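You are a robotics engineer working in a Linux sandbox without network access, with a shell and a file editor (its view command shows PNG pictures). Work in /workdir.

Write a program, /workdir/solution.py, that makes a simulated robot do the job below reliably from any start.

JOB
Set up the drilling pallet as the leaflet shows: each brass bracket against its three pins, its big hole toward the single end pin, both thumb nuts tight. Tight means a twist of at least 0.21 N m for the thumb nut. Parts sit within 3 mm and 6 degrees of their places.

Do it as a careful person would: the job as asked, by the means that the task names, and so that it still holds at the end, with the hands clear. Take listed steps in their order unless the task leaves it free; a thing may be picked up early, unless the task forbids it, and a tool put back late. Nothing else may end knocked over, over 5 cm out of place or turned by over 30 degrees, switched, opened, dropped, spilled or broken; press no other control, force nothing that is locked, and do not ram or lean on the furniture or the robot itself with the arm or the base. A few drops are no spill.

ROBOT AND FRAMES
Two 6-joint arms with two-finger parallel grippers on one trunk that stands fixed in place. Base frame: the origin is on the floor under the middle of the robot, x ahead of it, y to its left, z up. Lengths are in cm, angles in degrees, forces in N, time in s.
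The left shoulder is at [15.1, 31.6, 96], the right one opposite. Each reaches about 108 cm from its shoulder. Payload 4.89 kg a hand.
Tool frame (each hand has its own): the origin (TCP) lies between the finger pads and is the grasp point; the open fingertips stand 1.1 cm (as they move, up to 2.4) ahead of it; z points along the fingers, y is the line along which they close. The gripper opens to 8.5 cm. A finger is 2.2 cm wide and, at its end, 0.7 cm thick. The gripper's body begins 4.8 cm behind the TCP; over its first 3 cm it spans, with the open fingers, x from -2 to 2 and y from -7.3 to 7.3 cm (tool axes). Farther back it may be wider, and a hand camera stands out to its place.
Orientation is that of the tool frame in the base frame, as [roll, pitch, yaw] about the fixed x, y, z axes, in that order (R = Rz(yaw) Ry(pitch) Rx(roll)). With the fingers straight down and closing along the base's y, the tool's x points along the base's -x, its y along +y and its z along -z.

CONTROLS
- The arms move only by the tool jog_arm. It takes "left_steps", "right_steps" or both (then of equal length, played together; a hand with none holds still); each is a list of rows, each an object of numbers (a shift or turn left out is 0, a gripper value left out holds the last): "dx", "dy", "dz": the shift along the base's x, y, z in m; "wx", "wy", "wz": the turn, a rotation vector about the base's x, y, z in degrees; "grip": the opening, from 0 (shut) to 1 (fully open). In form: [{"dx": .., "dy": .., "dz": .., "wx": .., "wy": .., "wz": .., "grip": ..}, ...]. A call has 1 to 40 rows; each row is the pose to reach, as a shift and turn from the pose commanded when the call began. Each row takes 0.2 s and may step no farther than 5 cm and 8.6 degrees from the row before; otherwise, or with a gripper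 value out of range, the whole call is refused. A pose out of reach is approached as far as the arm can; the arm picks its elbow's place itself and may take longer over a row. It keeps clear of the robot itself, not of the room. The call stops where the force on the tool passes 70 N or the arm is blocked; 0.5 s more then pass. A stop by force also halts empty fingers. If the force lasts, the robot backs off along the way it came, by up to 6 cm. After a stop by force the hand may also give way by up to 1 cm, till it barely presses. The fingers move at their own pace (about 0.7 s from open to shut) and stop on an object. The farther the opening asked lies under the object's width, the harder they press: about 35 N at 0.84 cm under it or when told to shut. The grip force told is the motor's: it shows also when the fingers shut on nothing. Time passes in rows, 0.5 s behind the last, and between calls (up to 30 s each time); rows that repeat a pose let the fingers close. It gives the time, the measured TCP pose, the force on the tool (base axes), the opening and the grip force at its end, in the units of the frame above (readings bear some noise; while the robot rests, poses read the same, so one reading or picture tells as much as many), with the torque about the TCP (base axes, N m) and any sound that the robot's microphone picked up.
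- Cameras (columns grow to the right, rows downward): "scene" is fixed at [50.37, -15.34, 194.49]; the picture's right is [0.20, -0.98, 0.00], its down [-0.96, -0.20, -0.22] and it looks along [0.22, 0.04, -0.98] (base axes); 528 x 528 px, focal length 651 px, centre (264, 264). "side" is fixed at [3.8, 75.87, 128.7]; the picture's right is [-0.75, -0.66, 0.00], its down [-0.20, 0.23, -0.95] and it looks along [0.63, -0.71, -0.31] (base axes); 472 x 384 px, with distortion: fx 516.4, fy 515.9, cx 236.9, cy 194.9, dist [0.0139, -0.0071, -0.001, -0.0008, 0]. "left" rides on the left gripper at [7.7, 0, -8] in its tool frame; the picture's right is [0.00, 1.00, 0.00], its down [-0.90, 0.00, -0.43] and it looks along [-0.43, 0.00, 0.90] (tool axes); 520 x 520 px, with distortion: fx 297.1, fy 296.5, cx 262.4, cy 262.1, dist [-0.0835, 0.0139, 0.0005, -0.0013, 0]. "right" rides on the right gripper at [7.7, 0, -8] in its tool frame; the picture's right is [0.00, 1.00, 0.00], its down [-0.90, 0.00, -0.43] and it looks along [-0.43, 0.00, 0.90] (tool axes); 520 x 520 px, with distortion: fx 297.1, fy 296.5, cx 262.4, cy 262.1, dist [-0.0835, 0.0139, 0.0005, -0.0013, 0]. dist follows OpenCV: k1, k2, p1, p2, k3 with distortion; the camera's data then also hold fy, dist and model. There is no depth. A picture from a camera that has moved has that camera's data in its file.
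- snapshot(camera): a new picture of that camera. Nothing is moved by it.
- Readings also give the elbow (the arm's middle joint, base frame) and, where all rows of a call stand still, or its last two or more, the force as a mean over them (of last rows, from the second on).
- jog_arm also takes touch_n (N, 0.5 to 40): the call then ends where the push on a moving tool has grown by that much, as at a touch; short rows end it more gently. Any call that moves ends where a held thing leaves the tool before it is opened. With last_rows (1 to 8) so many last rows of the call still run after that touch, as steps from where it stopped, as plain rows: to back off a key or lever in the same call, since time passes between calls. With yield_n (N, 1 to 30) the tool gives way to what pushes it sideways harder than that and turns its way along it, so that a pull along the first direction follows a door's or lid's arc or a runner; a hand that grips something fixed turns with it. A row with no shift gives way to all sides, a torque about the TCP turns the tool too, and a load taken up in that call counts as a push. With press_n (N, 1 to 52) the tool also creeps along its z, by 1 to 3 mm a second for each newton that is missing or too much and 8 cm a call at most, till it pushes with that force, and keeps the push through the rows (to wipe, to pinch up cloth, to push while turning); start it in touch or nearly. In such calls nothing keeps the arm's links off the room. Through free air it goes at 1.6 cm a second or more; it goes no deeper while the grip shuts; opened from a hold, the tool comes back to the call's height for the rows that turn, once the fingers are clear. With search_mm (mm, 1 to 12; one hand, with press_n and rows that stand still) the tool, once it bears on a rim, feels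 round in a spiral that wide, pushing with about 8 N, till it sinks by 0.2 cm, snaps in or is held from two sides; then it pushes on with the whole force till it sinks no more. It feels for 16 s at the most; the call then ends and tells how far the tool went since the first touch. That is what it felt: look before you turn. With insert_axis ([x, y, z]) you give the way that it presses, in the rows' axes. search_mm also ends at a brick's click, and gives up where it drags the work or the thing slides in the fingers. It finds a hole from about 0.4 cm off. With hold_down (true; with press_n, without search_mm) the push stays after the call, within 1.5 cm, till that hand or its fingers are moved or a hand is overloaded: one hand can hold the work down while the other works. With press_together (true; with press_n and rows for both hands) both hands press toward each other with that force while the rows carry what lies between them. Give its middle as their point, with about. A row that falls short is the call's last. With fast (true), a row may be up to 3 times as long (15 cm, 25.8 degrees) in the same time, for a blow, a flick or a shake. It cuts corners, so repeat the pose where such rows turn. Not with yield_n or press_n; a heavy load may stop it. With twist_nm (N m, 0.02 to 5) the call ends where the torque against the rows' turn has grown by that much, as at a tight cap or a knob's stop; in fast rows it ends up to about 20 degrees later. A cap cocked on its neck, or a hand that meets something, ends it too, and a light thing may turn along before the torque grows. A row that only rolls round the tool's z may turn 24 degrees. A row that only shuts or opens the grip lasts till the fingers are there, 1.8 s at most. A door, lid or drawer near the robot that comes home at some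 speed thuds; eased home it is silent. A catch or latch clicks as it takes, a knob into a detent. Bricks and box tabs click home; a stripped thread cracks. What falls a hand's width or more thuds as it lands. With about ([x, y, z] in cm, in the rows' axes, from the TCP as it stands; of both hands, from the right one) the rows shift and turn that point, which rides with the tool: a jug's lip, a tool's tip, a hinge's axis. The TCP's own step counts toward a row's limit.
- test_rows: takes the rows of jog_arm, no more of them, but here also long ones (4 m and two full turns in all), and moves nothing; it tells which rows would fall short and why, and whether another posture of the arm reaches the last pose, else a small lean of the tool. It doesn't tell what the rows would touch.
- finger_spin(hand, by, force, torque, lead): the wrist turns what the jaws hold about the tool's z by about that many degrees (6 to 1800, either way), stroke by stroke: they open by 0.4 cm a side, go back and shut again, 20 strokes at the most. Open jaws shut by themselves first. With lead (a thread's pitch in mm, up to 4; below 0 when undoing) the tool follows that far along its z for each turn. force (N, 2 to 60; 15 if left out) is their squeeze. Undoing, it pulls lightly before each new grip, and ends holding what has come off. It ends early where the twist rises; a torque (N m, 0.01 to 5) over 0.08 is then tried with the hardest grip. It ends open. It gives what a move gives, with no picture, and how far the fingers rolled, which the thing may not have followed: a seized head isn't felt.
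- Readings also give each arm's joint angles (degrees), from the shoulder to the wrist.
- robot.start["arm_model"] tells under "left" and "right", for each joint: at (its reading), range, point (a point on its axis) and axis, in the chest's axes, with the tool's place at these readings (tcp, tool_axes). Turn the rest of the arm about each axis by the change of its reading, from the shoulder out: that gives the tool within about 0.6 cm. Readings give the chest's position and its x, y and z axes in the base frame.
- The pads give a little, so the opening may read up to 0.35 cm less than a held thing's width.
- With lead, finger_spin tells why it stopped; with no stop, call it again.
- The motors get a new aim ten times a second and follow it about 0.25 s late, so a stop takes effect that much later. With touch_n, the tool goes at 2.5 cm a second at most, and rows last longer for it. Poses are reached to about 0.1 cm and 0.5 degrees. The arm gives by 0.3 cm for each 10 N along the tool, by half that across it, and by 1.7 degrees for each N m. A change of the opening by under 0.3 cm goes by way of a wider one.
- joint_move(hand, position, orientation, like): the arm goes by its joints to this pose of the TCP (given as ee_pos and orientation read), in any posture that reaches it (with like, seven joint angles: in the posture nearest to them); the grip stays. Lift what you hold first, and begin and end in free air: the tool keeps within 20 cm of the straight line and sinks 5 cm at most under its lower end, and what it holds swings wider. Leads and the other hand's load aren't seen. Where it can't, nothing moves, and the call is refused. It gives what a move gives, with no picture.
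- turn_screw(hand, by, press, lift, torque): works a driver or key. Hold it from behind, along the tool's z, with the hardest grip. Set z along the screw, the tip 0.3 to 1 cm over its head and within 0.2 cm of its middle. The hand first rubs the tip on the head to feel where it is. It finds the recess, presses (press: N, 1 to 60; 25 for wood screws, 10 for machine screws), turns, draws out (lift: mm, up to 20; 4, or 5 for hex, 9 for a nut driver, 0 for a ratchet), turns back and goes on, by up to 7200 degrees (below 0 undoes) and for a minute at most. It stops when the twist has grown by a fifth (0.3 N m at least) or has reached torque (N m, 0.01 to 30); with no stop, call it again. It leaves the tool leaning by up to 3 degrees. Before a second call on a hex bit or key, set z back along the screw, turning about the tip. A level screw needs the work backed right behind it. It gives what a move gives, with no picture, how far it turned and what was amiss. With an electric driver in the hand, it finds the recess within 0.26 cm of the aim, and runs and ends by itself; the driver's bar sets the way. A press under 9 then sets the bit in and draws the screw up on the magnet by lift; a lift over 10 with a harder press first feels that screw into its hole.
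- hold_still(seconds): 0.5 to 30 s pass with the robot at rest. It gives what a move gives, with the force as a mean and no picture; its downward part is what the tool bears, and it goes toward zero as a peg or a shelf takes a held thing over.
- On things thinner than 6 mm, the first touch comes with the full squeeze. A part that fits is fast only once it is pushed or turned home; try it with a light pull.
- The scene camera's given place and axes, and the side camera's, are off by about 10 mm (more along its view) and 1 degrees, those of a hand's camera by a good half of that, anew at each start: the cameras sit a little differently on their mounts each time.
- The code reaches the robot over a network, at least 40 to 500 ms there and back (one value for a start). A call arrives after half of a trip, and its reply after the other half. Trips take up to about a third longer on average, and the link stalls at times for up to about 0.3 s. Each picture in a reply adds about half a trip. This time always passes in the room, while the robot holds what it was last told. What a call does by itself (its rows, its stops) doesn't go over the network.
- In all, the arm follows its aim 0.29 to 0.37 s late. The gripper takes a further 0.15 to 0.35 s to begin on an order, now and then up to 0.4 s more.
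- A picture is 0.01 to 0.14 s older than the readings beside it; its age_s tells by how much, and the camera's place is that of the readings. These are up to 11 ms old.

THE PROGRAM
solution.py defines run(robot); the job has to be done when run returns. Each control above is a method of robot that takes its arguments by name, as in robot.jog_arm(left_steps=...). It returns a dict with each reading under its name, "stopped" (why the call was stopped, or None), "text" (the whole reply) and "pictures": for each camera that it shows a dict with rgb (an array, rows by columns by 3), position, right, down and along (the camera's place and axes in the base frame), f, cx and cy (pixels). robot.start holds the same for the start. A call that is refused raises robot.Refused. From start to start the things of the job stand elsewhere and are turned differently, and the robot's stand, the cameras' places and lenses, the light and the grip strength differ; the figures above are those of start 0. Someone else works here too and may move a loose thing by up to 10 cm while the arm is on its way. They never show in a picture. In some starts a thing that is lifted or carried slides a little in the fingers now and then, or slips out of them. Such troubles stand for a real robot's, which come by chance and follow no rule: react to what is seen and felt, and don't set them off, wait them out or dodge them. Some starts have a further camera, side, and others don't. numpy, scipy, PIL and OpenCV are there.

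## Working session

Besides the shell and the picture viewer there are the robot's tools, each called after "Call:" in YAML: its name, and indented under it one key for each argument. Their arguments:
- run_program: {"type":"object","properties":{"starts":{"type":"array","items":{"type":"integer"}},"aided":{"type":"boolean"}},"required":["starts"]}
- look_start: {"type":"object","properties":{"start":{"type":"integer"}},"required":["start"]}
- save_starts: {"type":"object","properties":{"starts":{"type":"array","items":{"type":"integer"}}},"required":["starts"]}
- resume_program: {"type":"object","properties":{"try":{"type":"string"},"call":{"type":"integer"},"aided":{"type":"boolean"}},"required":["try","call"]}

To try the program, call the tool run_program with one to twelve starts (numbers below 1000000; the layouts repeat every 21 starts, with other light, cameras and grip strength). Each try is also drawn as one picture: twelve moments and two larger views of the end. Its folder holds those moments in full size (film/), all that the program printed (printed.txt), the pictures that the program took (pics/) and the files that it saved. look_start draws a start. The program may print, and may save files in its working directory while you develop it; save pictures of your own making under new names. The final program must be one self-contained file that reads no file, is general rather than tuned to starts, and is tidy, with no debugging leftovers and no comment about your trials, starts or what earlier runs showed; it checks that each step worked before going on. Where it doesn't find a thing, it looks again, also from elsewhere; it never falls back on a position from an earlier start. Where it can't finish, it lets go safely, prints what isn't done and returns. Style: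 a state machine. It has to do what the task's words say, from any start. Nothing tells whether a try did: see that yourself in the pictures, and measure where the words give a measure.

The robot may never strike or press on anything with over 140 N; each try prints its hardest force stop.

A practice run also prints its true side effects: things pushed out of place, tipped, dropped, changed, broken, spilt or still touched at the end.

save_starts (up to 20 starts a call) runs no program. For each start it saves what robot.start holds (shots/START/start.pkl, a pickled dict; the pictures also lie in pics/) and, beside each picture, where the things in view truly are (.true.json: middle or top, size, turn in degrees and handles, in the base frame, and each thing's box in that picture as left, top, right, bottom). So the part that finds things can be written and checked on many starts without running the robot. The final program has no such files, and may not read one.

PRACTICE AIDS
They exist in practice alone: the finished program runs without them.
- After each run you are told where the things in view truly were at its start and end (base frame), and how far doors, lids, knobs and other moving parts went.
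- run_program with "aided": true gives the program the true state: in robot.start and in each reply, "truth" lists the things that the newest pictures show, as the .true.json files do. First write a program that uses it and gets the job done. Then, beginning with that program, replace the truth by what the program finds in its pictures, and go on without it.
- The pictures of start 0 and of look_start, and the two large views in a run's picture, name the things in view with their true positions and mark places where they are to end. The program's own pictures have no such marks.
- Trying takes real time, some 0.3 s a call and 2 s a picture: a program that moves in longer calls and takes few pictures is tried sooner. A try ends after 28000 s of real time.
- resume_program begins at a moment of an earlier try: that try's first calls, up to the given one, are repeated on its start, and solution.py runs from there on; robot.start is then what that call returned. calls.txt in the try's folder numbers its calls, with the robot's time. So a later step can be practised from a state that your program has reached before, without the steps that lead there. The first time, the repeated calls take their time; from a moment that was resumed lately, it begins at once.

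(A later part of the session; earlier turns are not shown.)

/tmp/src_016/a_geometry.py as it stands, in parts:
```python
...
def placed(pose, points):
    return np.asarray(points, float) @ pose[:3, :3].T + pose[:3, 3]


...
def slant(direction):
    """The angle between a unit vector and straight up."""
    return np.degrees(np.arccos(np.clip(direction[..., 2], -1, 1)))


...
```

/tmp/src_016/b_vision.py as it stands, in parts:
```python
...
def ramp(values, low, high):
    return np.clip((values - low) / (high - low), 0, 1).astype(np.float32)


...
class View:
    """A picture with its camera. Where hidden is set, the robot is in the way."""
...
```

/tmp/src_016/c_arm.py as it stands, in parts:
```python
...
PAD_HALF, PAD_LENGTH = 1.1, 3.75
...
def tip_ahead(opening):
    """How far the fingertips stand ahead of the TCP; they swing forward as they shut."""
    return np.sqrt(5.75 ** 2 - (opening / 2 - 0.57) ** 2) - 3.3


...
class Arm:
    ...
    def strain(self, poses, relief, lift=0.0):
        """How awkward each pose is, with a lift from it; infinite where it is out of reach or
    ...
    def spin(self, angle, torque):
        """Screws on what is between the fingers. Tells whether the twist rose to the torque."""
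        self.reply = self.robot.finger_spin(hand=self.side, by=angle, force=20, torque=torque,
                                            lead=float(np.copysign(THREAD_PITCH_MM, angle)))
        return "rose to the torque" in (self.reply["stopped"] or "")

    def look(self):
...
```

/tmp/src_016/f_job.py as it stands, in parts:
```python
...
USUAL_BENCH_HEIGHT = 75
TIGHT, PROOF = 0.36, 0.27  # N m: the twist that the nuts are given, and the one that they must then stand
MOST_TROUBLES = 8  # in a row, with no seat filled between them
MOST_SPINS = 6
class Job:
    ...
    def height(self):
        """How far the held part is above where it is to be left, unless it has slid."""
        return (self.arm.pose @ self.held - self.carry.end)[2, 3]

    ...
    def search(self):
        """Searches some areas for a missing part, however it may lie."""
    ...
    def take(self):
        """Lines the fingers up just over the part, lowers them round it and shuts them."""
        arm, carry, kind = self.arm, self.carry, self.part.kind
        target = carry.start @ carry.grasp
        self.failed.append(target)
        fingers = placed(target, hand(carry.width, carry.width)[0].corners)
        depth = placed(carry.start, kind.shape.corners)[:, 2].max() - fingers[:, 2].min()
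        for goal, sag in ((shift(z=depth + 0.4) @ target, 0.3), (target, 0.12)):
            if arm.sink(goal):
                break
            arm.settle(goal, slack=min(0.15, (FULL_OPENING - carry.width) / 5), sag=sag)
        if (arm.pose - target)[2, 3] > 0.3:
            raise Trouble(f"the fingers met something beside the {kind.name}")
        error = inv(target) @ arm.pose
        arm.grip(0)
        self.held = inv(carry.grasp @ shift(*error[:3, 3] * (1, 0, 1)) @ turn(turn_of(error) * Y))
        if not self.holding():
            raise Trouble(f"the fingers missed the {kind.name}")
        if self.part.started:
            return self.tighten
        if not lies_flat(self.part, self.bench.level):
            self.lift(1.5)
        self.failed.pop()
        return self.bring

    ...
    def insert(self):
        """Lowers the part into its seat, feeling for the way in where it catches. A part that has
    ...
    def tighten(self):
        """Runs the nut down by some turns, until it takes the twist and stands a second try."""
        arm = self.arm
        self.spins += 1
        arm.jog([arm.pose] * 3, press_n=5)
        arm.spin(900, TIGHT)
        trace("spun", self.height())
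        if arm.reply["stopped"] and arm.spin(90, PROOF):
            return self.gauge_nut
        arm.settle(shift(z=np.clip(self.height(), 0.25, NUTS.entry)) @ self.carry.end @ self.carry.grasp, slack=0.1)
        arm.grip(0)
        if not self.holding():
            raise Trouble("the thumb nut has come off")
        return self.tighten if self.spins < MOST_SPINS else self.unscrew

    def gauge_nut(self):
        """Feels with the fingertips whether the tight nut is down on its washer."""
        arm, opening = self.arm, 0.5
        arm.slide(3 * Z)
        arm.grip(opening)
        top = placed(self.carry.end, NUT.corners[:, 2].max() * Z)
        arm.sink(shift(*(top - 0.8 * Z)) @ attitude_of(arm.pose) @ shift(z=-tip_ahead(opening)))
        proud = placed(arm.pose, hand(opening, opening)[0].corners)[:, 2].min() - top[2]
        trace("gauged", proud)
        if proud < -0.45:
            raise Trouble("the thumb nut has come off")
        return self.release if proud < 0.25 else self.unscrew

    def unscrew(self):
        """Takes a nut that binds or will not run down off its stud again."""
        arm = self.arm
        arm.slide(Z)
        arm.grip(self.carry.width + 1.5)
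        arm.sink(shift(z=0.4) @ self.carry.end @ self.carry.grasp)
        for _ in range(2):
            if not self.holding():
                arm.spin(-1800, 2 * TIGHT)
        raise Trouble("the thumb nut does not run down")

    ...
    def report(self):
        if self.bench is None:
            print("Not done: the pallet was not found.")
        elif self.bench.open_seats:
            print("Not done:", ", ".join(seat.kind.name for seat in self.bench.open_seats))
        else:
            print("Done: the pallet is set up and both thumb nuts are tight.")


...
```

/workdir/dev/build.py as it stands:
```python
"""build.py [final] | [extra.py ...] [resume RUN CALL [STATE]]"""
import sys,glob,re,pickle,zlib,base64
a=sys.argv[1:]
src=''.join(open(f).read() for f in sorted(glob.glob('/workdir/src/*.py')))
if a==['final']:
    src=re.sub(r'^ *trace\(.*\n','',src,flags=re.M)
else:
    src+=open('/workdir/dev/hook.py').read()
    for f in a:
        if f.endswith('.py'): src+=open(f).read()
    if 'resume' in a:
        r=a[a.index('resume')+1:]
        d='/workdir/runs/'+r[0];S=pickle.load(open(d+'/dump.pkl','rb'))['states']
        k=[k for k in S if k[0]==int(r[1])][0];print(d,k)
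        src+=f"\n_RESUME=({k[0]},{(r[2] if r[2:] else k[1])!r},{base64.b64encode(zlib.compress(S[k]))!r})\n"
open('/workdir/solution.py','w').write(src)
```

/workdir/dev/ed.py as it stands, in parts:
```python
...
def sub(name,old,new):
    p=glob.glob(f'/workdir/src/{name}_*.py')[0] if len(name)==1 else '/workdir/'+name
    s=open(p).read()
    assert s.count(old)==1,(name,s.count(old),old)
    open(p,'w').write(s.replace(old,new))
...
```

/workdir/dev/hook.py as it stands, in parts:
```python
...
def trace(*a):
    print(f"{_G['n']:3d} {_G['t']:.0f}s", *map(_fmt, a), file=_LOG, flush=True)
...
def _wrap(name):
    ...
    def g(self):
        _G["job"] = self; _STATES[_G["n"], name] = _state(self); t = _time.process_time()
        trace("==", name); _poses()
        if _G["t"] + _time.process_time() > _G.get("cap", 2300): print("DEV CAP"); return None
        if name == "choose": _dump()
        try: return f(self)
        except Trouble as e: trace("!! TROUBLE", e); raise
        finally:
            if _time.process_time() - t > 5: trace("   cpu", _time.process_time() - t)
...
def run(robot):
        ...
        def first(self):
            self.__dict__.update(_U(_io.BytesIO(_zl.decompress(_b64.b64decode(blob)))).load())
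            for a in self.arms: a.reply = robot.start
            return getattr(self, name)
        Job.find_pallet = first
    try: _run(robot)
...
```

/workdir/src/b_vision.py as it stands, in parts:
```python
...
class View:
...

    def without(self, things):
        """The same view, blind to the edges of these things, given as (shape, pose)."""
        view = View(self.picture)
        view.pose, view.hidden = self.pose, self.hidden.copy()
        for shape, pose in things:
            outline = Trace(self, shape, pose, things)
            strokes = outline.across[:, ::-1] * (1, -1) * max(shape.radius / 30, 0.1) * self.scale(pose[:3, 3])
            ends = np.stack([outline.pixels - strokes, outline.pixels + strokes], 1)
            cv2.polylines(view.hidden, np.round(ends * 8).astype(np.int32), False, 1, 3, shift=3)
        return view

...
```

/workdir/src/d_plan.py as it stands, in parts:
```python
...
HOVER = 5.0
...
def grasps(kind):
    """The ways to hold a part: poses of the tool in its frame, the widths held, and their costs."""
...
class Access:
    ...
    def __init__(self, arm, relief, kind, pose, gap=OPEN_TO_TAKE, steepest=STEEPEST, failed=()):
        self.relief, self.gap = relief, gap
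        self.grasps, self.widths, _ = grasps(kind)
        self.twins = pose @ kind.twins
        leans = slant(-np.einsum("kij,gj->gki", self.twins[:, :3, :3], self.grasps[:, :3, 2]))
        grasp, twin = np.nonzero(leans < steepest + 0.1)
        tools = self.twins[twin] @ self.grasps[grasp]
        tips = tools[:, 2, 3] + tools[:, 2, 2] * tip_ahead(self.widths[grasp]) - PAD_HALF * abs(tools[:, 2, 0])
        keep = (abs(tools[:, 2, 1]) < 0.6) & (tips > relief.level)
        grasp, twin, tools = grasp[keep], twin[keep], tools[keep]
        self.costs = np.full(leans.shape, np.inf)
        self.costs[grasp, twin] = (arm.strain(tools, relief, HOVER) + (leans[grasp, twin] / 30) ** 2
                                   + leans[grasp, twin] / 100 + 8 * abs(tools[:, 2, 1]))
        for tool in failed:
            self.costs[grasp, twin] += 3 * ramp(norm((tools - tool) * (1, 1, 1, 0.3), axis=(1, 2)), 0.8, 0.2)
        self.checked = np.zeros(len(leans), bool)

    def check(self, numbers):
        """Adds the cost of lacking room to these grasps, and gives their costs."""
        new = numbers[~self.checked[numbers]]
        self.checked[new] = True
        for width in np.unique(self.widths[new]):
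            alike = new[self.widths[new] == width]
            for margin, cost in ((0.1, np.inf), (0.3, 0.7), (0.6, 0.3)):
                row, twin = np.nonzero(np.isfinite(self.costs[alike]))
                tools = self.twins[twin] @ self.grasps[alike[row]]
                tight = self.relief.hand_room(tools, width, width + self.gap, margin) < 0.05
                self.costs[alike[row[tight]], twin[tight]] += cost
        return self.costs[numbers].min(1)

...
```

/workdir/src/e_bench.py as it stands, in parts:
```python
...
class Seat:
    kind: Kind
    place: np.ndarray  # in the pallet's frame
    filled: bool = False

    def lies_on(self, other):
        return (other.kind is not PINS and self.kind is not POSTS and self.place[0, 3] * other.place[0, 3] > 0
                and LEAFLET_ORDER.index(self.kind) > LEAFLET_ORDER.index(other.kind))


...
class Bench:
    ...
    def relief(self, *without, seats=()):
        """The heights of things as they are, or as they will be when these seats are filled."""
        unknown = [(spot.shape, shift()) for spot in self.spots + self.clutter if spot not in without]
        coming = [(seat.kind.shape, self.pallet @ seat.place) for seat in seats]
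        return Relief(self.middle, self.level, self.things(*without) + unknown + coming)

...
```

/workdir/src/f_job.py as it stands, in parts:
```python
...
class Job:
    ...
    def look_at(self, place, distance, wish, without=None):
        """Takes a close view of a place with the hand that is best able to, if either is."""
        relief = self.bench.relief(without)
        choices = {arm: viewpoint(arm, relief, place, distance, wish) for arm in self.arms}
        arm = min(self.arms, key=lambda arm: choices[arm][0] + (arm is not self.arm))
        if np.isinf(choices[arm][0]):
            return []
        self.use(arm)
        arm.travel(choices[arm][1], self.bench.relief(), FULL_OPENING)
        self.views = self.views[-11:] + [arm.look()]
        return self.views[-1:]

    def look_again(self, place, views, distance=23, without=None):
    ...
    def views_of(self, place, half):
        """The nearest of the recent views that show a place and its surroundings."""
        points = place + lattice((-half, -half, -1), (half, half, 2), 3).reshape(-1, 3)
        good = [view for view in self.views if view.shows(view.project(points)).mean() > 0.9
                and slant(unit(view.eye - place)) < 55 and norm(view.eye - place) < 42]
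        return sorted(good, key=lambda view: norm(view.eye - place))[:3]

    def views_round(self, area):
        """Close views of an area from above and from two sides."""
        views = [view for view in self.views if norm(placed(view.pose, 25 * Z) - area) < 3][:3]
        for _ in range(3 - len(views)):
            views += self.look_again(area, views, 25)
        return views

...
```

```bash
cd /workdir; python3 - <<'EOF'
import sys; sys.path.insert(0,'dev')
from ed import sub
sub('f', '''TIGHT, PROOF = 0.36, 0.27  # N m: the twist that the nuts are given, and the one that they must then stand
''', '''TIGHT, FIRM = 0.25, 0.36  # N m: the twist that a nut must take, and the most that it is given
''')
sub('f', '''        """Runs the nut down by some turns, until it takes the twist and stands a second try."""
''', '''        """Runs the nut down by some turns. Once it is tight it gets a firmer twist, and if the
        fingers slide round it in that, it must prove tight again."""
''')
sub('f', '''        arm.spin(900, TIGHT)
        trace("spun", self.height())
        if arm.reply["stopped"] and arm.spin(90, PROOF):
            return self.gauge_nut
''', '''        self.seat.slack = not (arm.spin(900, TIGHT) and (arm.spin(180, FIRM) or arm.spin(90, TIGHT)))
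        trace("spun", self.height(), self.seat.slack)
        if not self.seat.slack or self.spins == MOST_SPINS:
            return self.gauge_nut
''')
sub('f', '''        return self.tighten if self.spins < MOST_SPINS else self.unscrew
''', '''        return self.tighten
''')
sub('f', '''whether the tight nut is down''', '''whether the nut is down''')
sub('f', '''arm.spin(-1800, 2 * TIGHT)''', '''arm.spin(-1800, 2 * FIRM)''')
sub('f', '''        else:
            print("Done: the pallet''', '''        elif any(seat.slack for seat in self.bench.seats):
            print("Not done: a thumb nut is down on its washer, but was not felt to be tight.")
        else:
            print("Done: the pallet''')
sub('e', '''    filled: bool = False

''', '''    filled: bool = False
    slack: bool = False  # its nut has not taken the twist

''')
sub('dev/hook.py', '''            return getattr(self, name)
''', '''            _G["job"] = self
            return getattr(self, name)
''')
EOF
grep -n 'PROOF' src/*.py; sed -n '/def tighten/,/def gauge_nut/p' src/f_job.py; python3 dev/build.py resume 016_start10 284
```

```text
    def tighten(self):
        """Runs the nut down by some turns. Once it is tight it gets a firmer twist, and if the
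        fingers slide round it in that, it must prove tight again."""
        arm = self.arm
        self.spins += 1
        arm.jog([arm.pose] * 3, press_n=5)
        self.seat.slack = not (arm.spin(900, TIGHT) and (arm.spin(180, FIRM) or arm.spin(90, TIGHT)))
        trace("spun", self.height(), self.seat.slack)
        if not self.seat.slack or self.spins == MOST_SPINS:
            return self.gauge_nut
        arm.settle(shift(z=np.clip(self.height(), 0.25, NUTS.entry)) @ self.carry.end @ self.carry.grasp, slack=0.1)
        arm.grip(0)
        if not self.holding():
            raise Trouble("the thumb nut has come off")
        return self.tighten

    def gauge_nut(self):
/workdir/runs/016_start10 (284, 'tighten')
```

Call:
resume_program:
  try: "016_start10"
  call: 284

```text
start 10: the program ran to its end; ended at 1127 s after 36 calls; force stops 0; side effects: none; picture: runs/020_start10/film.png
truly, at the start (base frame, cm): locating pin middle [79.2, 5.1, 76.3], turned -81.0 degrees; locating pin middle [82.9, 5.7, 76.3], turned -81.0 degrees; locating pin middle [86.7, 6.3, 76.3], turned -81.0 degrees; heel post middle [63.8, -3.2, 77.1], turned -174.0 degrees; rest block middle [94.1, -9.9, 74.6], turned -163.0 degrees; brass bracket middle [68.2, -13.1, 75.8], turned -79.0 degrees; strap clamp middle [67.4, -32.4, 74.6], turned 68.0 degrees; thick washer middle [95.1, 7.7, 76.8], turned -81.0 degrees; locating pin middle [79.8, 1.1, 76.3], turned -81.0 degrees; locating pin middle [83.6, 1.8, 76.3], turned -81.0 degrees; locating pin middle [87.3, 2.4, 76.3], turned -81.0 degrees; heel post middle [65.1, 4.4, 77.1], turned 146.0 degrees; rest block middle [97.1, -34.0, 74.6], turned 72.0 degrees; brass bracket middle [66.3, -23.9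, 75.8], turned -98.0 degrees; strap clamp middle [83.7, -51.4, 74.6], turned -136.0 degrees; thick washer middle [95.7, 3.8, 76.8], turned -81.0 degrees
truly, at the end (base frame, cm): locating pin middle [88.5, -11.5, 76.7], turned -106.0 degrees; locating pin middle [86.7, -9.7, 76.7], turned -180.0 degrees; locating pin middle [82.3, -9.7, 76.7], turned -135.0 degrees; heel post middle [84.5, -25.3, 78.0], turned -129.0 degrees; rest block middle [84.5, -11.5, 76.8], turned -90.0 degrees; brass bracket middle [84.6, -11.4, 79.2], turned -90.0 degrees; strap clamp middle [84.6, -14.8, 81.0], turned -90.0 degrees; thick washer middle [84.5, -14.8, 81.8], turned -98.0 degrees; locating pin middle [86.7, -33.4, 76.7], turned -180.0 degrees; locating pin middle [82.3, -33.4, 76.7], turned -27.0 degrees; locating pin middle [80.5, -31.5, 76.7], turned -120.0 degrees; heel post middle [84.5, -17.7, 78.0], turned -169.0 degrees; rest block middle [84.5, -31.5, 76.8], turned -90.0 degrees; brass bracket middle [84.4, -31.6, 79.2], turned 90.0 degrees; strap clamp middle [84.4, -28.3, 81.0], turned 90.0 degrees; thick washer middle [84.4, -28.4, 81.8], turned -112.0 degrees
Done: the pallet is set up and both thumb nuts are tight.
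calls 320 time 1127.1 cpu 5 MB 231
```

```bash
cd /workdir; cat > dev/sp <<'EOF'
#!/usr/bin/env python3
# sp RUN : spins and gauges in short
import sys,glob,re
for f in sorted(glob.glob(f'/workdir/runs/{int(sys.argv[1]):03d}_*/log.txt')):
    o=[]
    for l in open(f,errors='ignore'):
        m=re.search(r"'torque': ([\d.]+).*'fingers rolled': ([-\d.]+), 'strokes': (\d+)",l)
        if m: o.append(f"{m[1][1:]}:{float(m[2]):.0f}/{m[3]}"+('!' if 'rose' in l else ''))
        if 'gauged' in l: o.append('G'+l.split()[-1]+' |')
    print(f.split('/')[3],*o)
EOF
chmod +x dev/sp; dev/sp 20; dev/lg 20 10 284 296 200
```

```text
020_start10 .25:374/5! .36:180/3 .25:0/2! G-0.06 | .25:900/7 .25:900/7 .25:384/5! .36:180/2 .25:0/2! G-0.05 |
285 803s   .jog_ r 3 {press_n: 5} [84.36 -28.33 85.16] F [-2.20 -1.10 7.20] T [-0.03 0.11 0.00] o 2.88  
286 842s   .fing r 0 {hand: right, by: 900, force: 20, torque: 0.25, lead: 1.25} [84.34 -28.30 84.86] F [-0.50 -0.70 -0.50] T [-0.01 0.01 -0.01] o 4.43 the twist at the wrist rose to the torque asked 
287 863s   .fing r 0 {hand: right, by: 180, force: 20, torque: 0.36, lead: 1.25} [84.38 -28.31 84.79] F [-0.30 0.60 -0.90] T [0.00 -0.02 -0.02] o 4.40  {fingers rolled: 180.0, strokes: 3}
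288 876s   .fing r 0 {hand: right, by: 90, force: 20, torque: 0.25, lead: 1.25} [84.35 -28.33 84.79] F [0.70 -0.30 0.40] T [-0.02 -0.02 0.01] o 4.42 the twist at the wrist rose to the torque asked for
288 876s spun -0.21 False
289 877s   .jog_ r 3  [84.28 -28.40 87.69] F [0.00 -0.10 0.00] T [0.00 0.00 -0.01] o 4.42  
290 879s   .jog_ r 1  [84.28 -28.40 87.71] F [0.20 -0.20 -0.20] T [-0.01 -0.02 0.02] o 0.48  
291 881s   .jog_ r 7 {touch_n: 6} [84.33 -28.26 86.30] F [0.40 -0.50 1.60] T [0.02 0.02 -0.01] o 0.48 ST 7 : touch
291 881s gauged -0.06
292 882s   .jog_ r 1  [84.32 -28.27 86.32] F [0.40 -0.50 1.60] T [-0.01 -0.02 0.00] o 0.95  
293 884s   .jog_ r 4  [84.40 -28.20 91.21] F [0.00 0.60 0.00] T [0.00 -0.02 0.04] o 0.95  
294 884s   .snap right
294 884s left <(84.47,-28.33,82.01 y-90.0 t0.0) e0.89 h1.00 c0.94 v1.00 S0.89> 0.04
294 884s CARRY thumb nut 0.20 (85.01,-41.89,74.01 y0.0 t0.0) right True 2.94 (84.51,-14.74,82.01 y15.0 t0.0) tool (85.01,-41.89,76.99 y165.0 t180.0) (84.51,-14.74,84.99 y-165.0 t180.0)
295 889s   .jog_ r 6  [85.00 -42.01 82.13] F [-0.60 -0.20 -0.30] T [0.01 0.00 -0.03] o 3.74  
296 889s   .snap right
296 889s aim <(85.01,-41.92,74.01 y-15.0 t0.0) e0.82 h0.91 c0.86 v1.00 S0.82> 0.03
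```

```bash
cd /workdir/dev; cat lib.py | head -70; cat t_plan.py; ls /workdir/runs/016_start10/pics | head -8; cat /workdir/runs/016_start10/pics/*.json | head -c 600
```

```text
import sys,time,glob; sys.path.insert(0,'/workdir/dev')
from util import *
for _f in sorted(glob.glob('/workdir/src/*.py')): exec(compile(open(_f).read(),_f,'exec'))
class Fake:
    def __init__(s,n): s.start=start(n)
KIND={'locating pin':PINS,'rest block':BLOCKS,'brass bracket':BRACKETS,'heel post':POSTS,'strap clamp':STRAPS,'thick washer':WASHERS}
def true_parts(s):
    out=[]
    for t in truth(s):
        k=KIND[t['name']]
        out.append((k,shift(*t['centre'][:2],t['foot_top_z'][0])@turn((t['yaw']+{BLOCKS:90,BRACKETS:90,STRAPS:180}.get(k,0))*Z)))
    return out
def draw(v,things,zoom=1,crop=None,col=(0,255,0),im=None):
    if im is None: im=cv2.resize(v.rgb.astype(np.uint8),None,fx=zoom,fy=zoom,interpolation=cv2.INTER_CUBIC)
    for sh,p in things:
        for u in Trace(v,sh,p).pixels:
            u=np.round((u+.5)*zoom-.5).astype(int)
            if 0<=u[0]<im.shape[1] and 0<=u[1]<im.shape[0]: im[u[1],u[0]]=col
    return im
import io as _io
_h=open('/workdir/dev/hook.py').read()
exec(_h[_h.index('def _fmt'):_h.index('def trace')])
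def trace(*a): print(*map(_fmt,a))
class _U(pickle.Unpickler):
    def persistent_load(s,k): return None if k=='robot' else globals()[k]
class Run:
    def __init__(s,n,st='*'):
        s.dir=glob.glob(f'/workdir/runs/{n:03d}_start{st}')[0];s.start=int(s.dir.split('start')[1].split('_')[0]);d=pickle.load(open(s.dir+'/dump.pkl','rb'))
        s.info={v['n']:v for v in d['views']};s.states=d['states']
        snaps=[int(l.split()[0]) for l in open(s.dir+'/log.txt') if '.snap' in l]
        fs=sorted(glob.glob(s.dir+'/pics/*.png'),key=lambda f:int(os.path.basename(f).split('_')[0]))
        s.files=dict(zip(snaps,fs[len(fs)-len(snaps):]))
    def job(s,n=None,name=None):
        k=[k for k in s.states if (n is None or k[0]<=n) and name in(None,k[1])][-1]
        j=Job.__new__(Job);j.__dict__.update(_U(_io.BytesIO(s.states[k])).load());return j
    def view(s,n):
        v=View(loadpic(s.files[n]))
        if n in s.info:
            i=s.info[n];v.pose=i['pose'];f,k,b=hand(*[round(i['opening'],1)]*2)
            v.hidden[:]=v.silhouette([placed(i['tool'],x.corners) for x in f.solids+k.solids+b.solids[:1]],3)
        else: v.pose=s.job().scene_pose
        return v
    def scenes(s): return [n for n in s.files if n not in s.info]
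fmt=_fmt
def true_bench(s):
    f=Fake(s);v=View(f.start['pictures']['scene'])
    b=Bench(found_slab(v,PALLET,'white',76.2).pose);b.survey(v)
    tp=true_parts(s)
    d=[(found_near([v],k.shape,p,3).pose-p)[:3,3] for k,p in tp if k in(BLOCKS,STRAPS,BRACKETS)]
    v.pose=shift(*-np.median(d,0))@v.pose
    b=Bench(found_slab(v,PALLET,'white',76.2).pose);b.survey(v)
    for k,p in tp: b.parts.append(Part(k,p,racked=k in(PINS,WASHERS) and p[2,3]>74.1))
    rest=[sp for sp in b.spots if all(norm((sp.middle-p.middle)[:2])>4 for p in b.parts)]
    rest.sort(key=lambda sp:-found_near([v],NUT,shift(*sp.middle[:2],74),1).score)
    for sp in rest[:2]: b.parts.append(Part(NUTS,found_near([v],NUT,shift(*sp.middle[:2],74),1).pose))
    b.spots=[];b.clutter=[c for c in b.clutter if c.middle[1]>20]
    return b,[Arm(f,'right'),Arm(f,'left')]
def crop(v,things,at,half=3.2,size=300,plain=False):
    c=v.project(at);r=half*v.scale(at);z=size/2/r
    M=np.float32([[z,0,size/2-z*c[0]],[0,z,size/2-z*c[1]]])
    im=cv2.warpAffine((255*(v.rgb/255)**.7).astype(np.uint8),M,(size,size),flags=cv2.INTER_CUBIC)
    for sh,p in ([] if plain else things):
        for u in Trace(v,sh,p).pixels: cv2.circle(im,tuple(np.round(M@[*u,1]).astype(int).tolist()),1,(0,255,0),-1)
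    return im
import lib
from lib import *
cv2.setNumThreads(1)
lib.trace=lambda *a:None
for s in map(int,sys.argv[1:]):
    j=Job(Fake(s));j.bench,j.arms=true_bench(s);b=j.bench
    out=[];tm=0
    for _ in range(30):
        t0=time.time()
        try: r=j.choose()
        except Trouble as e: out.append('!!'+str(e));break
        tm=max(tm,time.time()-t0)
        if r==j.finish: break
        c=j.carry
        out.append(f"{j.part.kind.name[:2]}{c.arm.side[0].upper()}{slant(-(c.start@c.grasp)[:3,2]):.0f}"+('' if c.seats else '>')+('' if c.width==j.part.kind.faces[0].width else f'[{c.width}]'))
        b.parts.remove(j.part)
        if c.seats: j.seat.filled=True
        else: b.note(j.part.kind,c.end)
    print(s,' '.join(out),f'max {tm:.0f}s',flush=True)
000_left.json
000_left.png
000_right.json
000_right.png
000_scene.json
000_scene.png
000_side.json
000_side.png
{"position": [47.31, 10.17, 115.15], "right": [0.0009, 1.0, 0.0016], "down": [0.903, -0.0014, 0.4296], "along": [0.4296, 0.001, -0.903], "f": 297.1, "cx": 262.4, "cy": 262.1, "fy": 296.5, "dist": [-0.0835, 0.0139, 0.0005, -0.0013, 0], "model": "radial", "age_s": 0.041}{"position": [52.84, -44.98, 112.59], "right": [0.0021, 1.0, 0.0023], "down": [0.9026, -0.0028, 0.4306], "along": [0.4306, 0.0012, -0.9026], "f": 297.1, "cx": 262.4, "cy": 262.1, "fy": 296.5, "dist": [-0.0835, 0.0139, 0.0005, -0.0013, 0], "model": "radial", "age_s": 0.045}{"position": [59.36, -31.04, 177.94], "right": [0.6181, -0
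```

```bash
cd /workdir; (cd dev; python3 t_plan.py 4 10 13 > /tmp/plan_before.txt); python3 - <<'EOF'
import sys; sys.path.insert(0,'dev')
from ed import sub
sub('b', '''    def without(self, things):
        """The same view, blind to the edges of these things, given as (shape, pose)."""
        view = View(self.picture)
        view.pose, view.hidden = self.pose, self.hidden.copy()
''', '''    def copy(self):
        """The same view, free of the maps that have been worked out from it."""
        view = View(self.picture)
        view.pose, view.hidden = self.pose, self.hidden.copy()
        return view

    def without(self, things):
        """The same view, blind to the edges of these things, given as (shape, pose)."""
        view = self.copy()
''')
sub('f', '''        self.views = self.views[-11:] + [arm.look()]
        return self.views[-1:]
''', '''        self.views = self.views[-11:] + [arm.look()]
        return [self.views[-1].copy()]
''')
sub('f', '''        return sorted(good, key=lambda view: norm(view.eye - place))[:3]
''', '''        return [view.copy() for view in sorted(good, key=lambda view: norm(view.eye - place))[:3]]
''')
sub('f', '''views = [view for view in self.views if norm(placed(view.pose, 25 * Z) - area) < 3][:3]''', '''views = [view.copy() for view in self.views if norm(placed(view.pose, 25 * Z) - area) < 3][:3]''')
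s=open('src/d_plan.py').read()
a=s.index('        leans = slant(-np.einsum("kij,gj->gki"');b=s.index('    def check(self, numbers)')
s=s[:a]+'''        self.costs = np.full((len(self.grasps), len(self.twins)), np.inf, np.float32)
        self.checked = np.zeros(len(self.grasps), bool)
        for costs, twin in zip(self.costs.T, self.twins):
            leans = slant(-self.grasps[:, :3, 2] @ twin[:3, :3].T)
            rises = twin[2] @ self.grasps
            tips = rises[:, 3] + rises[:, 2] * tip_ahead(self.widths) - PAD_HALF * abs(rises[:, 0])
            fit = (leans < steepest + 0.1) & (abs(rises[:, 1]) < 0.6) & (tips > relief.level)
            tools, leans = twin @ self.grasps[fit], leans[fit]
            costs[fit] = arm.strain(tools, relief, HOVER) + (leans / 30) ** 2 + leans / 100 + 8 * abs(rises[fit, 1])
            for tool in failed:
                costs[fit] += 3 * ramp(norm((tools - tool) * (1, 1, 1, 0.3), axis=(1, 2)), 0.8, 0.2)

'''+s[b:]
open('src/d_plan.py','w').write(s)
EOF
cd dev; cat /tmp/plan_before.txt; python3 t_plan.py 4 10 13; python3 t_mem.py | tail -9
```

```text
4 loR0 loR5 loR10 loR0 loR5 loL0 reR25 reR25 brR0 brR0 heR0 heR0 stR0 stR10[8.2] waL30 waL10 thR0 thR0 max 39s
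10 loR0 loR0 loR5 loR0 loR5 loL5 reR5> reR5>[6.0] reR30 reR25 brR0 brR0 heR0 heR0 stR0 stR0 waR25 waL15 thR10 thR0 max 20s
13 loR0 loR5 loR10 loR5 loL0 loL0 reR30 reL30 brR0 brR0 heR0 heR5 stR0 stR0 waL20 waL5 thR5 thL5 max 19s
4 loR0 loR5 loR10 loR0 loR5 loL0 reR25 reR25 brR0 brR0 heR0 heR0 stR0 stR10[8.2] waL30 waL10 thR0 thR0 max 34s
10 loR0 loR0 loR5 loR0 loR5 loL5 reR5> reR5>[6.0] reR30 reR25 brR0 brR0 heR0 heR0 stR0 stR0 waR25 waL15 thR10 thR0 max 18s
13 loR0 loR5 loR10 loR5 loL0 loL0 reR30 reL30 brR0 brR0 heR0 heR5 stR0 stR0 waL20 waL5 thR5 thL5 max 15s
locating pin 179 243
locating pin 231 243
rest block 226 243
rest block 226 243
heel post 179 243
strap clamp 226 243
viewpoint 179 257
view 216 257
9 views 443 443
```

```bash
cd /workdir; python3 dev/build.py; cp -r src /tmp/src_021; tail -1 /tmp/mem.txt; python3 -c "import ast;ast.parse(open('solution.py').read())"
```

```text
Mem:            3984         541        3353          13         315        3443
```

Call:
run_program:
  starts: [21,22,24,34,36,16,38,18]

```text
start 21: the program ran to its end; ended at 1621 s after 459 calls; force stops 0; side effects: none; picture: runs/021_start21/film.png
truly, at the start (base frame, cm): locating pin middle [86.1, 16.4, 76.3], turned -86.0 degrees; locating pin middle [89.9, 16.7, 76.3], turned -86.0 degrees; locating pin middle [93.6, 16.9, 76.3], turned -86.0 degrees; heel post middle [75.6, 0.6, 77.1], turned 161.0 degrees; rest block middle [67.7, -21.1, 74.6], turned -47.0 degrees; brass bracket middle [76.9, -15.2, 75.8], turned -94.0 degrees; strap clamp middle [100.0, -22.5, 74.6], turned -99.0 degrees; thick washer middle [102.1, 17.5, 76.8], turned -86.0 degrees; locating pin middle [86.3, 12.4, 76.3], turned -86.0 degrees; locating pin middle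 [90.1, 12.7, 76.3], turned -86.0 degrees; locating pin middle [93.9, 12.9, 76.3], turned -86.0 degrees; heel post middle [70.8, 10.1, 77.1], turned -160.0 degrees; rest block middle [73.7, -39.2, 74.6], turned 144.0 degrees; brass bracket middle [76.8, -27.0, 75.8], turned -62.0 degrees; strap clamp middle [76.6, -7.8, 74.6], turned -144.0 degrees; thick washer middle [102.4, 13.5, 76.8], turned -86.0 degrees
truly, at the end (base frame, cm): locating pin middle [86.1, 16.4, 76.3], turned -86.0 degrees; locating pin middle [89.9, 16.7, 76.3], turned -86.0 degrees; locating pin middle [93.6, 16.9, 76.3], turned -86.0 degrees; heel post middle [75.6, 0.6, 77.1], turned 161.0 degrees; rest block middle [67.7, -21.1, 74.6], turned -47.0 degrees; brass bracket middle [76.9, -15.2, 75.8], turned -94.0 degrees; strap clamp middle [100.0, -22.5, 74.6], turned -99.0 degrees; thick washer middle [102.1, 17.5, 76.8], turned -86.0 degrees; locating pin middle [77.3, -1.8, 74.6], turned -145.0 degrees; locating pin middle [90.1, 12.7, 76.3], turned -86.0 degrees; locating pin middle [93.9, 12.9, 76.3], turned -86.0 degrees; heel post middle [70.8, 10.1, 77.1], turned -160.0 degrees; rest block middle [73.7, -39.2, 74.6], turned 144.0 degrees; brass bracket middle [76.8, -27.0, 75.8], turned -62.0 degrees; strap clamp middle [76.6, -7.8, 74.6], turned -144.0 degrees; thick washer middle [102.4, 13.5, 76.8], turned -86.0 degrees
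Trouble: the right arm was stopped in row 20 (right hand): the held thing left the tool
Trouble: the fingers missed the locating pin
Trouble: the fingers missed the locating pin
Trouble: the fingers missed the locating pin
Trouble: the fingers missed the locating pin
DEV CAP
calls 459 time 1620.0 cpu 702 MB 432

start 22: the program ran to its end; ended at 1310 s after 412 calls; force stops 0; side effects: none; picture: runs/021_start22/film.png
truly, at the start (base frame, cm): locating pin middle [71.3, 5.3, 76.3], turned -72.0 degrees; locating pin middle [74.9, 6.5, 76.3], turned -72.0 degrees; locating pin middle [78.5, 7.7, 76.3], turned -72.0 degrees; heel post middle [94.4, -0.4, 77.1], turned 167.0 degrees; rest block middle [89.0, 16.4, 74.6], turned 88.0 degrees; brass bracket middle [65.2, -17.2, 75.8], turned -104.0 degrees; strap clamp middle [70.3, -35.6, 74.6], turned 54.0 degrees; thick washer middle [86.6, 10.3, 76.8], turned -72.0 degrees; locating pin middle [72.5, 1.5, 76.3], turned -72.0 degrees; locating pin middle [76.1, 2.7, 76.3], turned -72.0 degrees; locating pin middle [79.8, 3.9, 76.3], turned -72.0 degrees; heel post middle [99.2, -15.3, 77.1], turned 43.0 degrees; rest block middle [66.9, -44.3, 74.6], turned -10.0 degrees; brass bracket middle [78.5, -36.1, 75.8], turned -99.0 degrees; strap clamp middle [87.7, -46.5, 74.6], turned 57.0 degrees; thick washer middle [87.8, 6.5, 76.8], turned -72.0 degrees
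truly, at the end (base frame, cm): locating pin middle [88.5, -6.5, 76.7], turned -105.0 degrees; locating pin middle [82.3, -4.7, 76.7], turned -131.0 degrees; locating pin middle [86.7, -4.7, 76.7], turned 12.0 degrees; heel post middle [84.5, -12.7, 78.0], turned -148.0 degrees; rest block middle [84.5, -6.5, 76.8], turned 90.0 degrees; brass bracket middle [84.4, -26.6, 79.2], turned 90.0 degrees; strap clamp middle [84.5, -9.8, 81.0], turned -90.0 degrees; thick washer middle [84.4, -9.7, 81.8], turned -96.0 degrees; locating pin middle [82.3, -28.4, 76.7], turned -15.0 degrees; locating pin middle [86.7, -28.4, 76.7], turned -166.0 degrees; locating pin middle [80.5, -26.5, 76.7], turned -102.0 degrees; heel post middle [84.5, -20.4, 78.0], turned -32.0 degrees; rest block middle [84.5, -26.5, 76.8], turned 91.0 degrees; brass bracket middle [84.6, -6.4, 79.2], turned -90.0 degrees; strap clamp middle [84.6, -23.3, 81.0], turned 90.0 degrees; thick washer middle [84.5, -23.4, 81.8], turned -112.0 degrees
Trouble: the fingers missed the rest block
Trouble: the right arm was stopped in row 9 (right hand): the held thing left the tool
Done: the pallet is set up and both thumb nuts are tight.
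calls 412 time 1310.4 cpu 173 MB 358

start 24: the program ran to its end; ended at 1061 s after 321 calls; force stops 0; side effects: none; picture: runs/021_start24/film.png
truly, at the start (base frame, cm): locating pin middle [74.6, 13.0, 76.3], turned -78.0 degrees; locating pin middle [78.3, 13.8, 76.3], turned -78.0 degrees; locating pin middle [82.0, 14.7, 76.3], turned -78.0 degrees; heel post middle [89.8, 4.1, 77.1], turned 170.0 degrees; rest block middle [88.3, -38.3, 74.6], turned 141.0 degrees; brass bracket middle [68.9, -13.8, 75.8], turned -86.0 degrees; strap clamp middle [96.6, -32.9, 74.6], turned 101.0 degrees; thick washer middle [90.4, 16.5, 76.8], turned -78.0 degrees; locating pin middle [75.5, 9.1, 76.3], turned -78.0 degrees; locating pin middle [79.2, 9.9, 76.3], turned -78.0 degrees; locating pin middle [82.9, 10.7, 76.3], turned -78.0 degrees; heel post middle [99.0, -15.8, 77.1], turned 100.0 degrees; rest block middle [96.5, -4.5, 74.6], turned 26.0 degrees; brass bracket middle [67.4, -30.7, 75.8], turned -20.0 degrees; strap clamp middle [98.1, -24.9, 74.6], turned 12.0 degrees; thick washer middle [91.2, 12.6, 76.8], turned -78.0 degrees
truly, at the end (base frame, cm): locating pin middle [88.5, -6.5, 76.7], turned -104.0 degrees; locating pin middle [86.7, -4.7, 76.7], turned 180.0 degrees; locating pin middle [82.3, -4.7, 76.7], turned -133.0 degrees; heel post middle [84.5, -12.7, 78.0], turned -145.0 degrees; rest block middle [84.5, -26.5, 76.8], turned 90.0 degrees; brass bracket middle [84.6, -6.4, 79.2], turned -90.0 degrees; strap clamp middle [84.5, -23.2, 81.0], turned 90.0 degrees; thick washer middle [84.5, -9.7, 81.8], turned -99.0 degrees; locating pin middle [86.7, -28.4, 76.7], turned -180.0 degrees; locating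 pin middle [82.3, -28.4, 76.7], turned -14.0 degrees; locating pin middle [80.5, -26.5, 76.7], turned -119.0 degrees; heel post middle [84.5, -20.4, 78.0], turned 25.0 degrees; rest block middle [84.5, -6.5, 76.8], turned 90.0 degrees; brass bracket middle [84.4, -26.6, 79.2], turned 90.0 degrees; strap clamp middle [84.5, -9.8, 81.0], turned -90.0 degrees; thick washer middle [84.5, -23.3, 81.8], turned -114.0 degrees
Done: the pallet is set up and both thumb nuts are tight.
calls 321 time 1061.4 cpu 125 MB 383

start 34: the program ran to its end; ended at 1145 s after 348 calls; force stops 0; side effects: none; picture: runs/021_start34/film.png
truly, at the start (base frame, cm): locating pin middle [74.8, 17.6, 76.3], turned -90.0 degrees; locating pin middle [78.6, 17.6, 76.3], turned -90.0 degrees; locating pin middle [82.4, 17.5, 76.3], turned -90.0 degrees; heel post middle [70.4, 22.1, 77.1], turned -61.0 degrees; rest block middle [67.3, 2.3, 74.6], turned -119.0 degrees; brass bracket middle [71.6, -17.0, 75.8], turned -89.0 degrees; strap clamp middle [83.3, -33.7, 74.6], turned -163.0 degrees; thick washer middle [90.9, 17.5, 76.8], turned -90.0 degrees; locating pin middle [74.8, 13.6, 76.3], turned -90.0 degrees; locating pin middle [78.6, 13.6, 76.3], turned -90.0 degrees; locating pin middle [82.4, 13.5, 76.3], turned -90.0 degrees; heel post middle [68.8, 12.4, 77.1], turned 122.0 degrees; rest block middle [63.8, -22.9, 74.6], turned 126.0 degrees; brass bracket middle [72.8, -21.3, 75.8], turned -91.0 degrees; strap clamp middle [72.2, -30.7, 74.6], turned 17.0 degrees; thick washer middle [90.9, 13.5, 76.8], turned -90.0 degrees
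truly, at the end (base frame, cm): locating pin middle [86.7, 0.3, 76.7], turned -150.0 degrees; locating pin middle [82.3, 0.3, 76.7], turned -150.0 degrees; locating pin middle [88.5, -1.5, 76.7], turned -76.0 degrees; heel post middle [84.5, -7.7, 78.0], turned -17.0 degrees; rest block middle [84.5, -1.5, 76.8], turned -91.0 degrees; brass bracket middle [84.6, -1.4, 79.2], turned -90.0 degrees; strap clamp middle [84.5, -18.3, 81.0], turned 90.0 degrees; thick washer middle [84.5, -4.7, 81.8], turned -127.0 degrees; locating pin middle [80.5, -21.5, 76.7], turned -135.0 degrees; locating pin middle [82.3, -23.4, 76.7], turned -45.0 degrees; locating pin middle [86.7, -23.4, 76.7], turned -34.0 degrees; heel post middle [84.5, -15.3, 78.0], turned 167.0 degrees; rest block middle [84.5, -21.5, 76.8], turned 90.0 degrees; brass bracket middle [84.4, -21.6, 79.2], turned 90.0 degrees; strap clamp middle [84.5, -4.9, 81.0], turned -90.0 degrees; thick washer middle [84.5, -18.3, 81.8], turned -121.0 degrees
Trouble: the right arm was stopped in row 8 (right hand): the held thing left the tool
Done: the pallet is set up and both thumb nuts are tight.
calls 348 time 1144.5 cpu 126 MB 383

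start 36: the program ran to its end; ended at 1109 s after 318 calls; force stops 0; side effects: none; picture: runs/021_start36/film.png
truly, at the start (base frame, cm): locating pin middle [79.5, 4.2, 76.3], turned -94.0 degrees; locating pin middle [83.3, 3.9, 76.3], turned -94.0 degrees; locating pin middle [87.1, 3.6, 76.3], turned -94.0 degrees; heel post middle [72.4, -17.5, 77.1], turned -152.0 degrees; rest block middle [71.6, 11.5, 74.6], turned -87.0 degrees; brass bracket middle [65.2, -20.3, 75.8], turned -123.0 degrees; strap clamp middle [76.8, -51.8, 74.6], turned -41.0 degrees; thick washer middle [95.6, 3.0, 76.8], turned -94.0 degrees; locating pin middle [79.2, 0.2, 76.3], turned -94.0 degrees; locating pin middle [83.0, -0.1, 76.3], turned -94.0 degrees; locating pin middle [86.8, -0.4, 76.3], turned -94.0 degrees; heel post middle [66.9, -10.1, 77.1], turned 0.0 degrees; rest block middle [66.6, 4.6, 74.6], turned -109.0 degrees; brass bracket middle [68.1, -30.1, 75.8], turned -57.0 degrees; strap clamp middle [72.5, -37.8, 74.6], turned -35.0 degrees; thick washer middle [95.3, -1.0, 76.8], turned -94.0 degrees
truly, at the end (base frame, cm): locating pin middle [86.7, -9.7, 76.7], turned 167.0 degrees; locating pin middle [82.3, -9.7, 76.7], turned 166.0 degrees; locating pin middle [88.5, -11.6, 76.7], turned -120.0 degrees; heel post middle [84.5, -25.3, 78.0], turned -91.0 degrees; rest block middle [84.5, -11.5, 76.8], turned -90.0 degrees; brass bracket middle [84.6, -11.4, 79.2], turned -90.0 degrees; strap clamp middle [84.6, -28.2, 81.0], turned 90.0 degrees; thick washer middle [84.5, -14.7, 81.8], turned -98.0 degrees; locating pin middle [80.5, -31.5, 76.7], turned -135.0 degrees; locating pin middle [86.7, -33.4, 76.7], turned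 166.0 degrees; locating pin middle [82.3, -33.4, 76.7], turned 135.0 degrees; heel post middle [84.5, -17.7, 78.0], turned 60.0 degrees; rest block middle [84.5, -31.5, 76.8], turned -90.0 degrees; brass bracket middle [84.4, -31.6, 79.2], turned 90.0 degrees; strap clamp middle [84.5, -14.8, 81.0], turned -90.0 degrees; thick washer middle [84.5, -28.3, 81.8], turned -110.0 degrees
Done: the pallet is set up and both thumb nuts are tight.
calls 318 time 1109.4 cpu 120 MB 351

start 16: the program ran to its end; ended at 1106 s after 331 calls; force stops 0; side effects: none; picture: runs/021_start16/film.png
truly, at the start (base frame, cm): locating pin middle [66.5, -0.5, 76.3], turned -81.0 degrees; locating pin middle [70.2, 0.2, 76.3], turned -81.0 degrees; locating pin middle [74.0, 0.8, 76.3], turned -81.0 degrees; heel post middle [92.9, 5.6, 77.1], turned 57.0 degrees; rest block middle [93.8, 14.8, 74.6], turned 120.0 degrees; brass bracket middle [71.4, -24.6, 75.8], turned 72.0 degrees; strap clamp middle [74.8, -52.6, 74.6], turned 84.0 degrees; thick washer middle [82.4, 2.1, 76.8], turned -81.0 degrees; locating pin middle [67.1, -4.4, 76.3], turned -81.0 degrees; locating pin middle [70.9, -3.8, 76.3], turned -81.0 degrees; locating pin middle [74.6, -3.2, 76.3], turned -81.0 degrees; heel post middle [97.6, -6.1, 77.1], turned -93.0 degrees; rest block middle [67.8, -40.7, 74.6], turned 144.0 degrees; brass bracket middle [71.7, -31.2, 75.8], turned -84.0 degrees; strap clamp middle [85.6, -44.9, 74.6], turned -175.0 degrees; thick washer middle [83.0, -1.8, 76.8], turned -81.0 degrees
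truly, at the end (base frame, cm): locating pin middle [88.5, -11.5, 76.7], turned -104.0 degrees; locating pin middle [86.7, -9.7, 76.7], turned 180.0 degrees; locating pin middle [82.3, -9.7, 76.7], turned -12.0 degrees; heel post middle [84.5, -17.7, 78.0], turned 88.0 degrees; rest block middle [84.5, -11.6, 76.8], turned 90.0 degrees; brass bracket middle [84.6, -11.4, 79.2], turned -90.0 degrees; strap clamp middle [84.6, -28.2, 81.0], turned 90.0 degrees; thick washer middle [84.5, -14.7, 81.8], turned -98.0 degrees; locating pin middle [86.7, -33.4, 76.7], turned -180.0 degrees; locating pin middle [82.3, -33.4, 76.7], turned -30.0 degrees; locating pin middle [80.5, -31.5, 76.7], turned -120.0 degrees; heel post middle [84.5, -25.4, 78.0], turned -167.0 degrees; rest block middle [84.5, -31.5, 76.8], turned 90.0 degrees; brass bracket middle [84.4, -31.6, 79.2], turned 90.0 degrees; strap clamp middle [84.5, -14.8, 81.0], turned -90.0 degrees; thick washer middle [84.5, -28.3, 81.8], turned -135.0 degrees
Trouble: the thumb nut is not where it was
Done: the pallet is set up and both thumb nuts are tight.
calls 331 time 1105.7 cpu 116 MB 343

start 38: the program ran to its end; ended at 1155 s after 352 calls; force stops 0; side effects: none; picture: runs/021_start38/film.png
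truly, at the start (base frame, cm): locating pin middle [81.5, 21.7, 76.3], turned -115.0 degrees; locating pin middle [85.0, 20.1, 76.3], turned -115.0 degrees; locating pin middle [88.4, 18.4, 76.3], turned -115.0 degrees; heel post middle [103.4, -6.1, 77.1], turned 119.0 degrees; rest block middle [71.6, -33.6, 74.6], turned -8.0 degrees; brass bracket middle [76.2, -18.3, 75.8], turned -49.0 degrees; strap clamp middle [84.8, -36.8, 74.6], turned 104.0 degrees; thick washer middle [96.1, 14.8, 76.8], turned -115.0 degrees; locating pin middle [79.8, 18.1, 76.3], turned -115.0 degrees; locating pin middle [83.2, 16.5, 76.3], turned -115.0 degrees; locating pin middle [86.7, 14.8, 76.3], turned -115.0 degrees; heel post middle [74.8, 5.5, 77.1], turned 75.0 degrees; rest block middle [68.1, -16.6, 74.6], turned -178.0 degrees; brass bracket middle [72.8, -26.9, 75.8], turned -96.0 degrees; strap clamp middle [102.5, -20.6, 74.6], turned 175.0 degrees; thick washer middle [94.3, 11.2, 76.8], turned -115.0 degrees
truly, at the end (base frame, cm): locating pin middle [87.3, 0.3, 76.7], turned -180.0 degrees; locating pin middle [91.7, 0.3, 76.7], turned -150.0 degrees; locating pin middle [93.5, -1.6, 76.7], turned -165.0 degrees; heel post middle [89.5, -15.4, 78.0], turned 58.0 degrees; rest block middle [89.5, -21.5, 76.8], turned -90.0 degrees; brass bracket middle [89.6, -1.4, 79.2], turned -90.0 degrees; strap clamp middle [89.5, -18.3, 81.0], turned 90.0 degrees; thick washer middle [89.6, -4.7, 81.8], turned -142.0 degrees; locating pin middle [85.5, -21.5, 76.7], turned -165.0 degrees; locating pin middle [87.3, -23.4, 76.7], turned -72.0 degrees; locating pin middle [91.7, -23.4, 76.7], turned -70.0 degrees; heel post middle [89.5, -7.7, 78.0], turned 120.0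 degrees; rest block middle [89.5, -1.5, 76.8], turned -90.0 degrees; brass bracket middle [89.4, -21.6, 79.2], turned 90.0 degrees; strap clamp middle [89.5, -4.8, 81.0], turned -90.0 degrees; thick washer middle [89.5, -18.4, 81.8], turned -157.0 degrees
Trouble: the bracket is not where it was
Done: the pallet is set up and both thumb nuts are tight.
calls 352 time 1155.1 cpu 130 MB 348

start 18: the program ran to its end; ended at 1094 s after 327 calls; force stops 0; side effects: none; picture: runs/021_start18/film.png
truly, at the start (base frame, cm): locating pin middle [71.0, 8.2, 76.3], turned -76.0 degrees; locating pin middle [74.7, 9.1, 76.3], turned -76.0 degrees; locating pin middle [78.4, 10.0, 76.3], turned -76.0 degrees; heel post middle [96.3, -10.9, 77.1], turned 128.0 degrees; rest block middle [71.9, -43.2, 74.6], turned -19.0 degrees; brass bracket middle [70.1, -19.2, 75.8], turned -148.0 degrees; strap clamp middle [67.9, -8.7, 74.6], turned -79.0 degrees; thick washer middle [86.6, 12.0, 76.8], turned -76.0 degrees; locating pin middle [71.9, 4.3, 76.3], turned -76.0 degrees; locating pin middle [75.6, 5.2, 76.3], turned -76.0 degrees; locating pin middle [79.3, 6.1, 76.3], turned -76.0 degrees; heel post middle [82.8, 17.1, 77.1], turned 100.0 degrees; rest block middle [63.3, 1.6, 74.6], turned 129.0 degrees; brass bracket middle [72.5, -29.4, 75.8], turned -100.0 degrees; strap clamp middle [95.0, -33.5, 74.6], turned -88.0 degrees; thick washer middle [87.6, 8.1, 76.8], turned -76.0 degrees
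truly, at the end (base frame, cm): locating pin middle [88.5, -6.5, 76.7], turned -105.0 degrees; locating pin middle [86.7, -4.6, 76.7], turned 0.0 degrees; locating pin middle [82.3, -4.6, 76.7], turned -135.0 degrees; heel post middle [84.5, -20.3, 78.0], turned 53.0 degrees; rest block middle [84.5, -26.5, 76.8], turned -90.0 degrees; brass bracket middle [84.6, -6.4, 79.2], turned -90.0 degrees; strap clamp middle [84.5, -9.8, 81.0], turned -90.0 degrees; thick washer middle [84.5, -9.6, 81.8], turned -98.0 degrees; locating pin middle [86.7, -28.4, 76.7], turned 180.0 degrees; locating pin middle [82.3, -28.4, 76.7], turned -34.0 degrees; locating pin middle [80.5, -26.5, 76.7], turned -119.0 degrees; heel post middle [84.5, -12.7, 78.0], turned 130.0 degrees; rest block middle [84.5, -6.5, 76.8], turned 90.0 degrees; brass bracket middle [84.4, -26.6, 79.2], turned 90.0 degrees; strap clamp middle [84.4, -23.2, 81.0], turned 90.0 degrees; thick washer middle [84.5, -23.4, 81.8], turned -112.0 degrees
Done: the pallet is set up and both thumb nuts are tight.
calls 327 time 1094.0 cpu 109 MB 337
```

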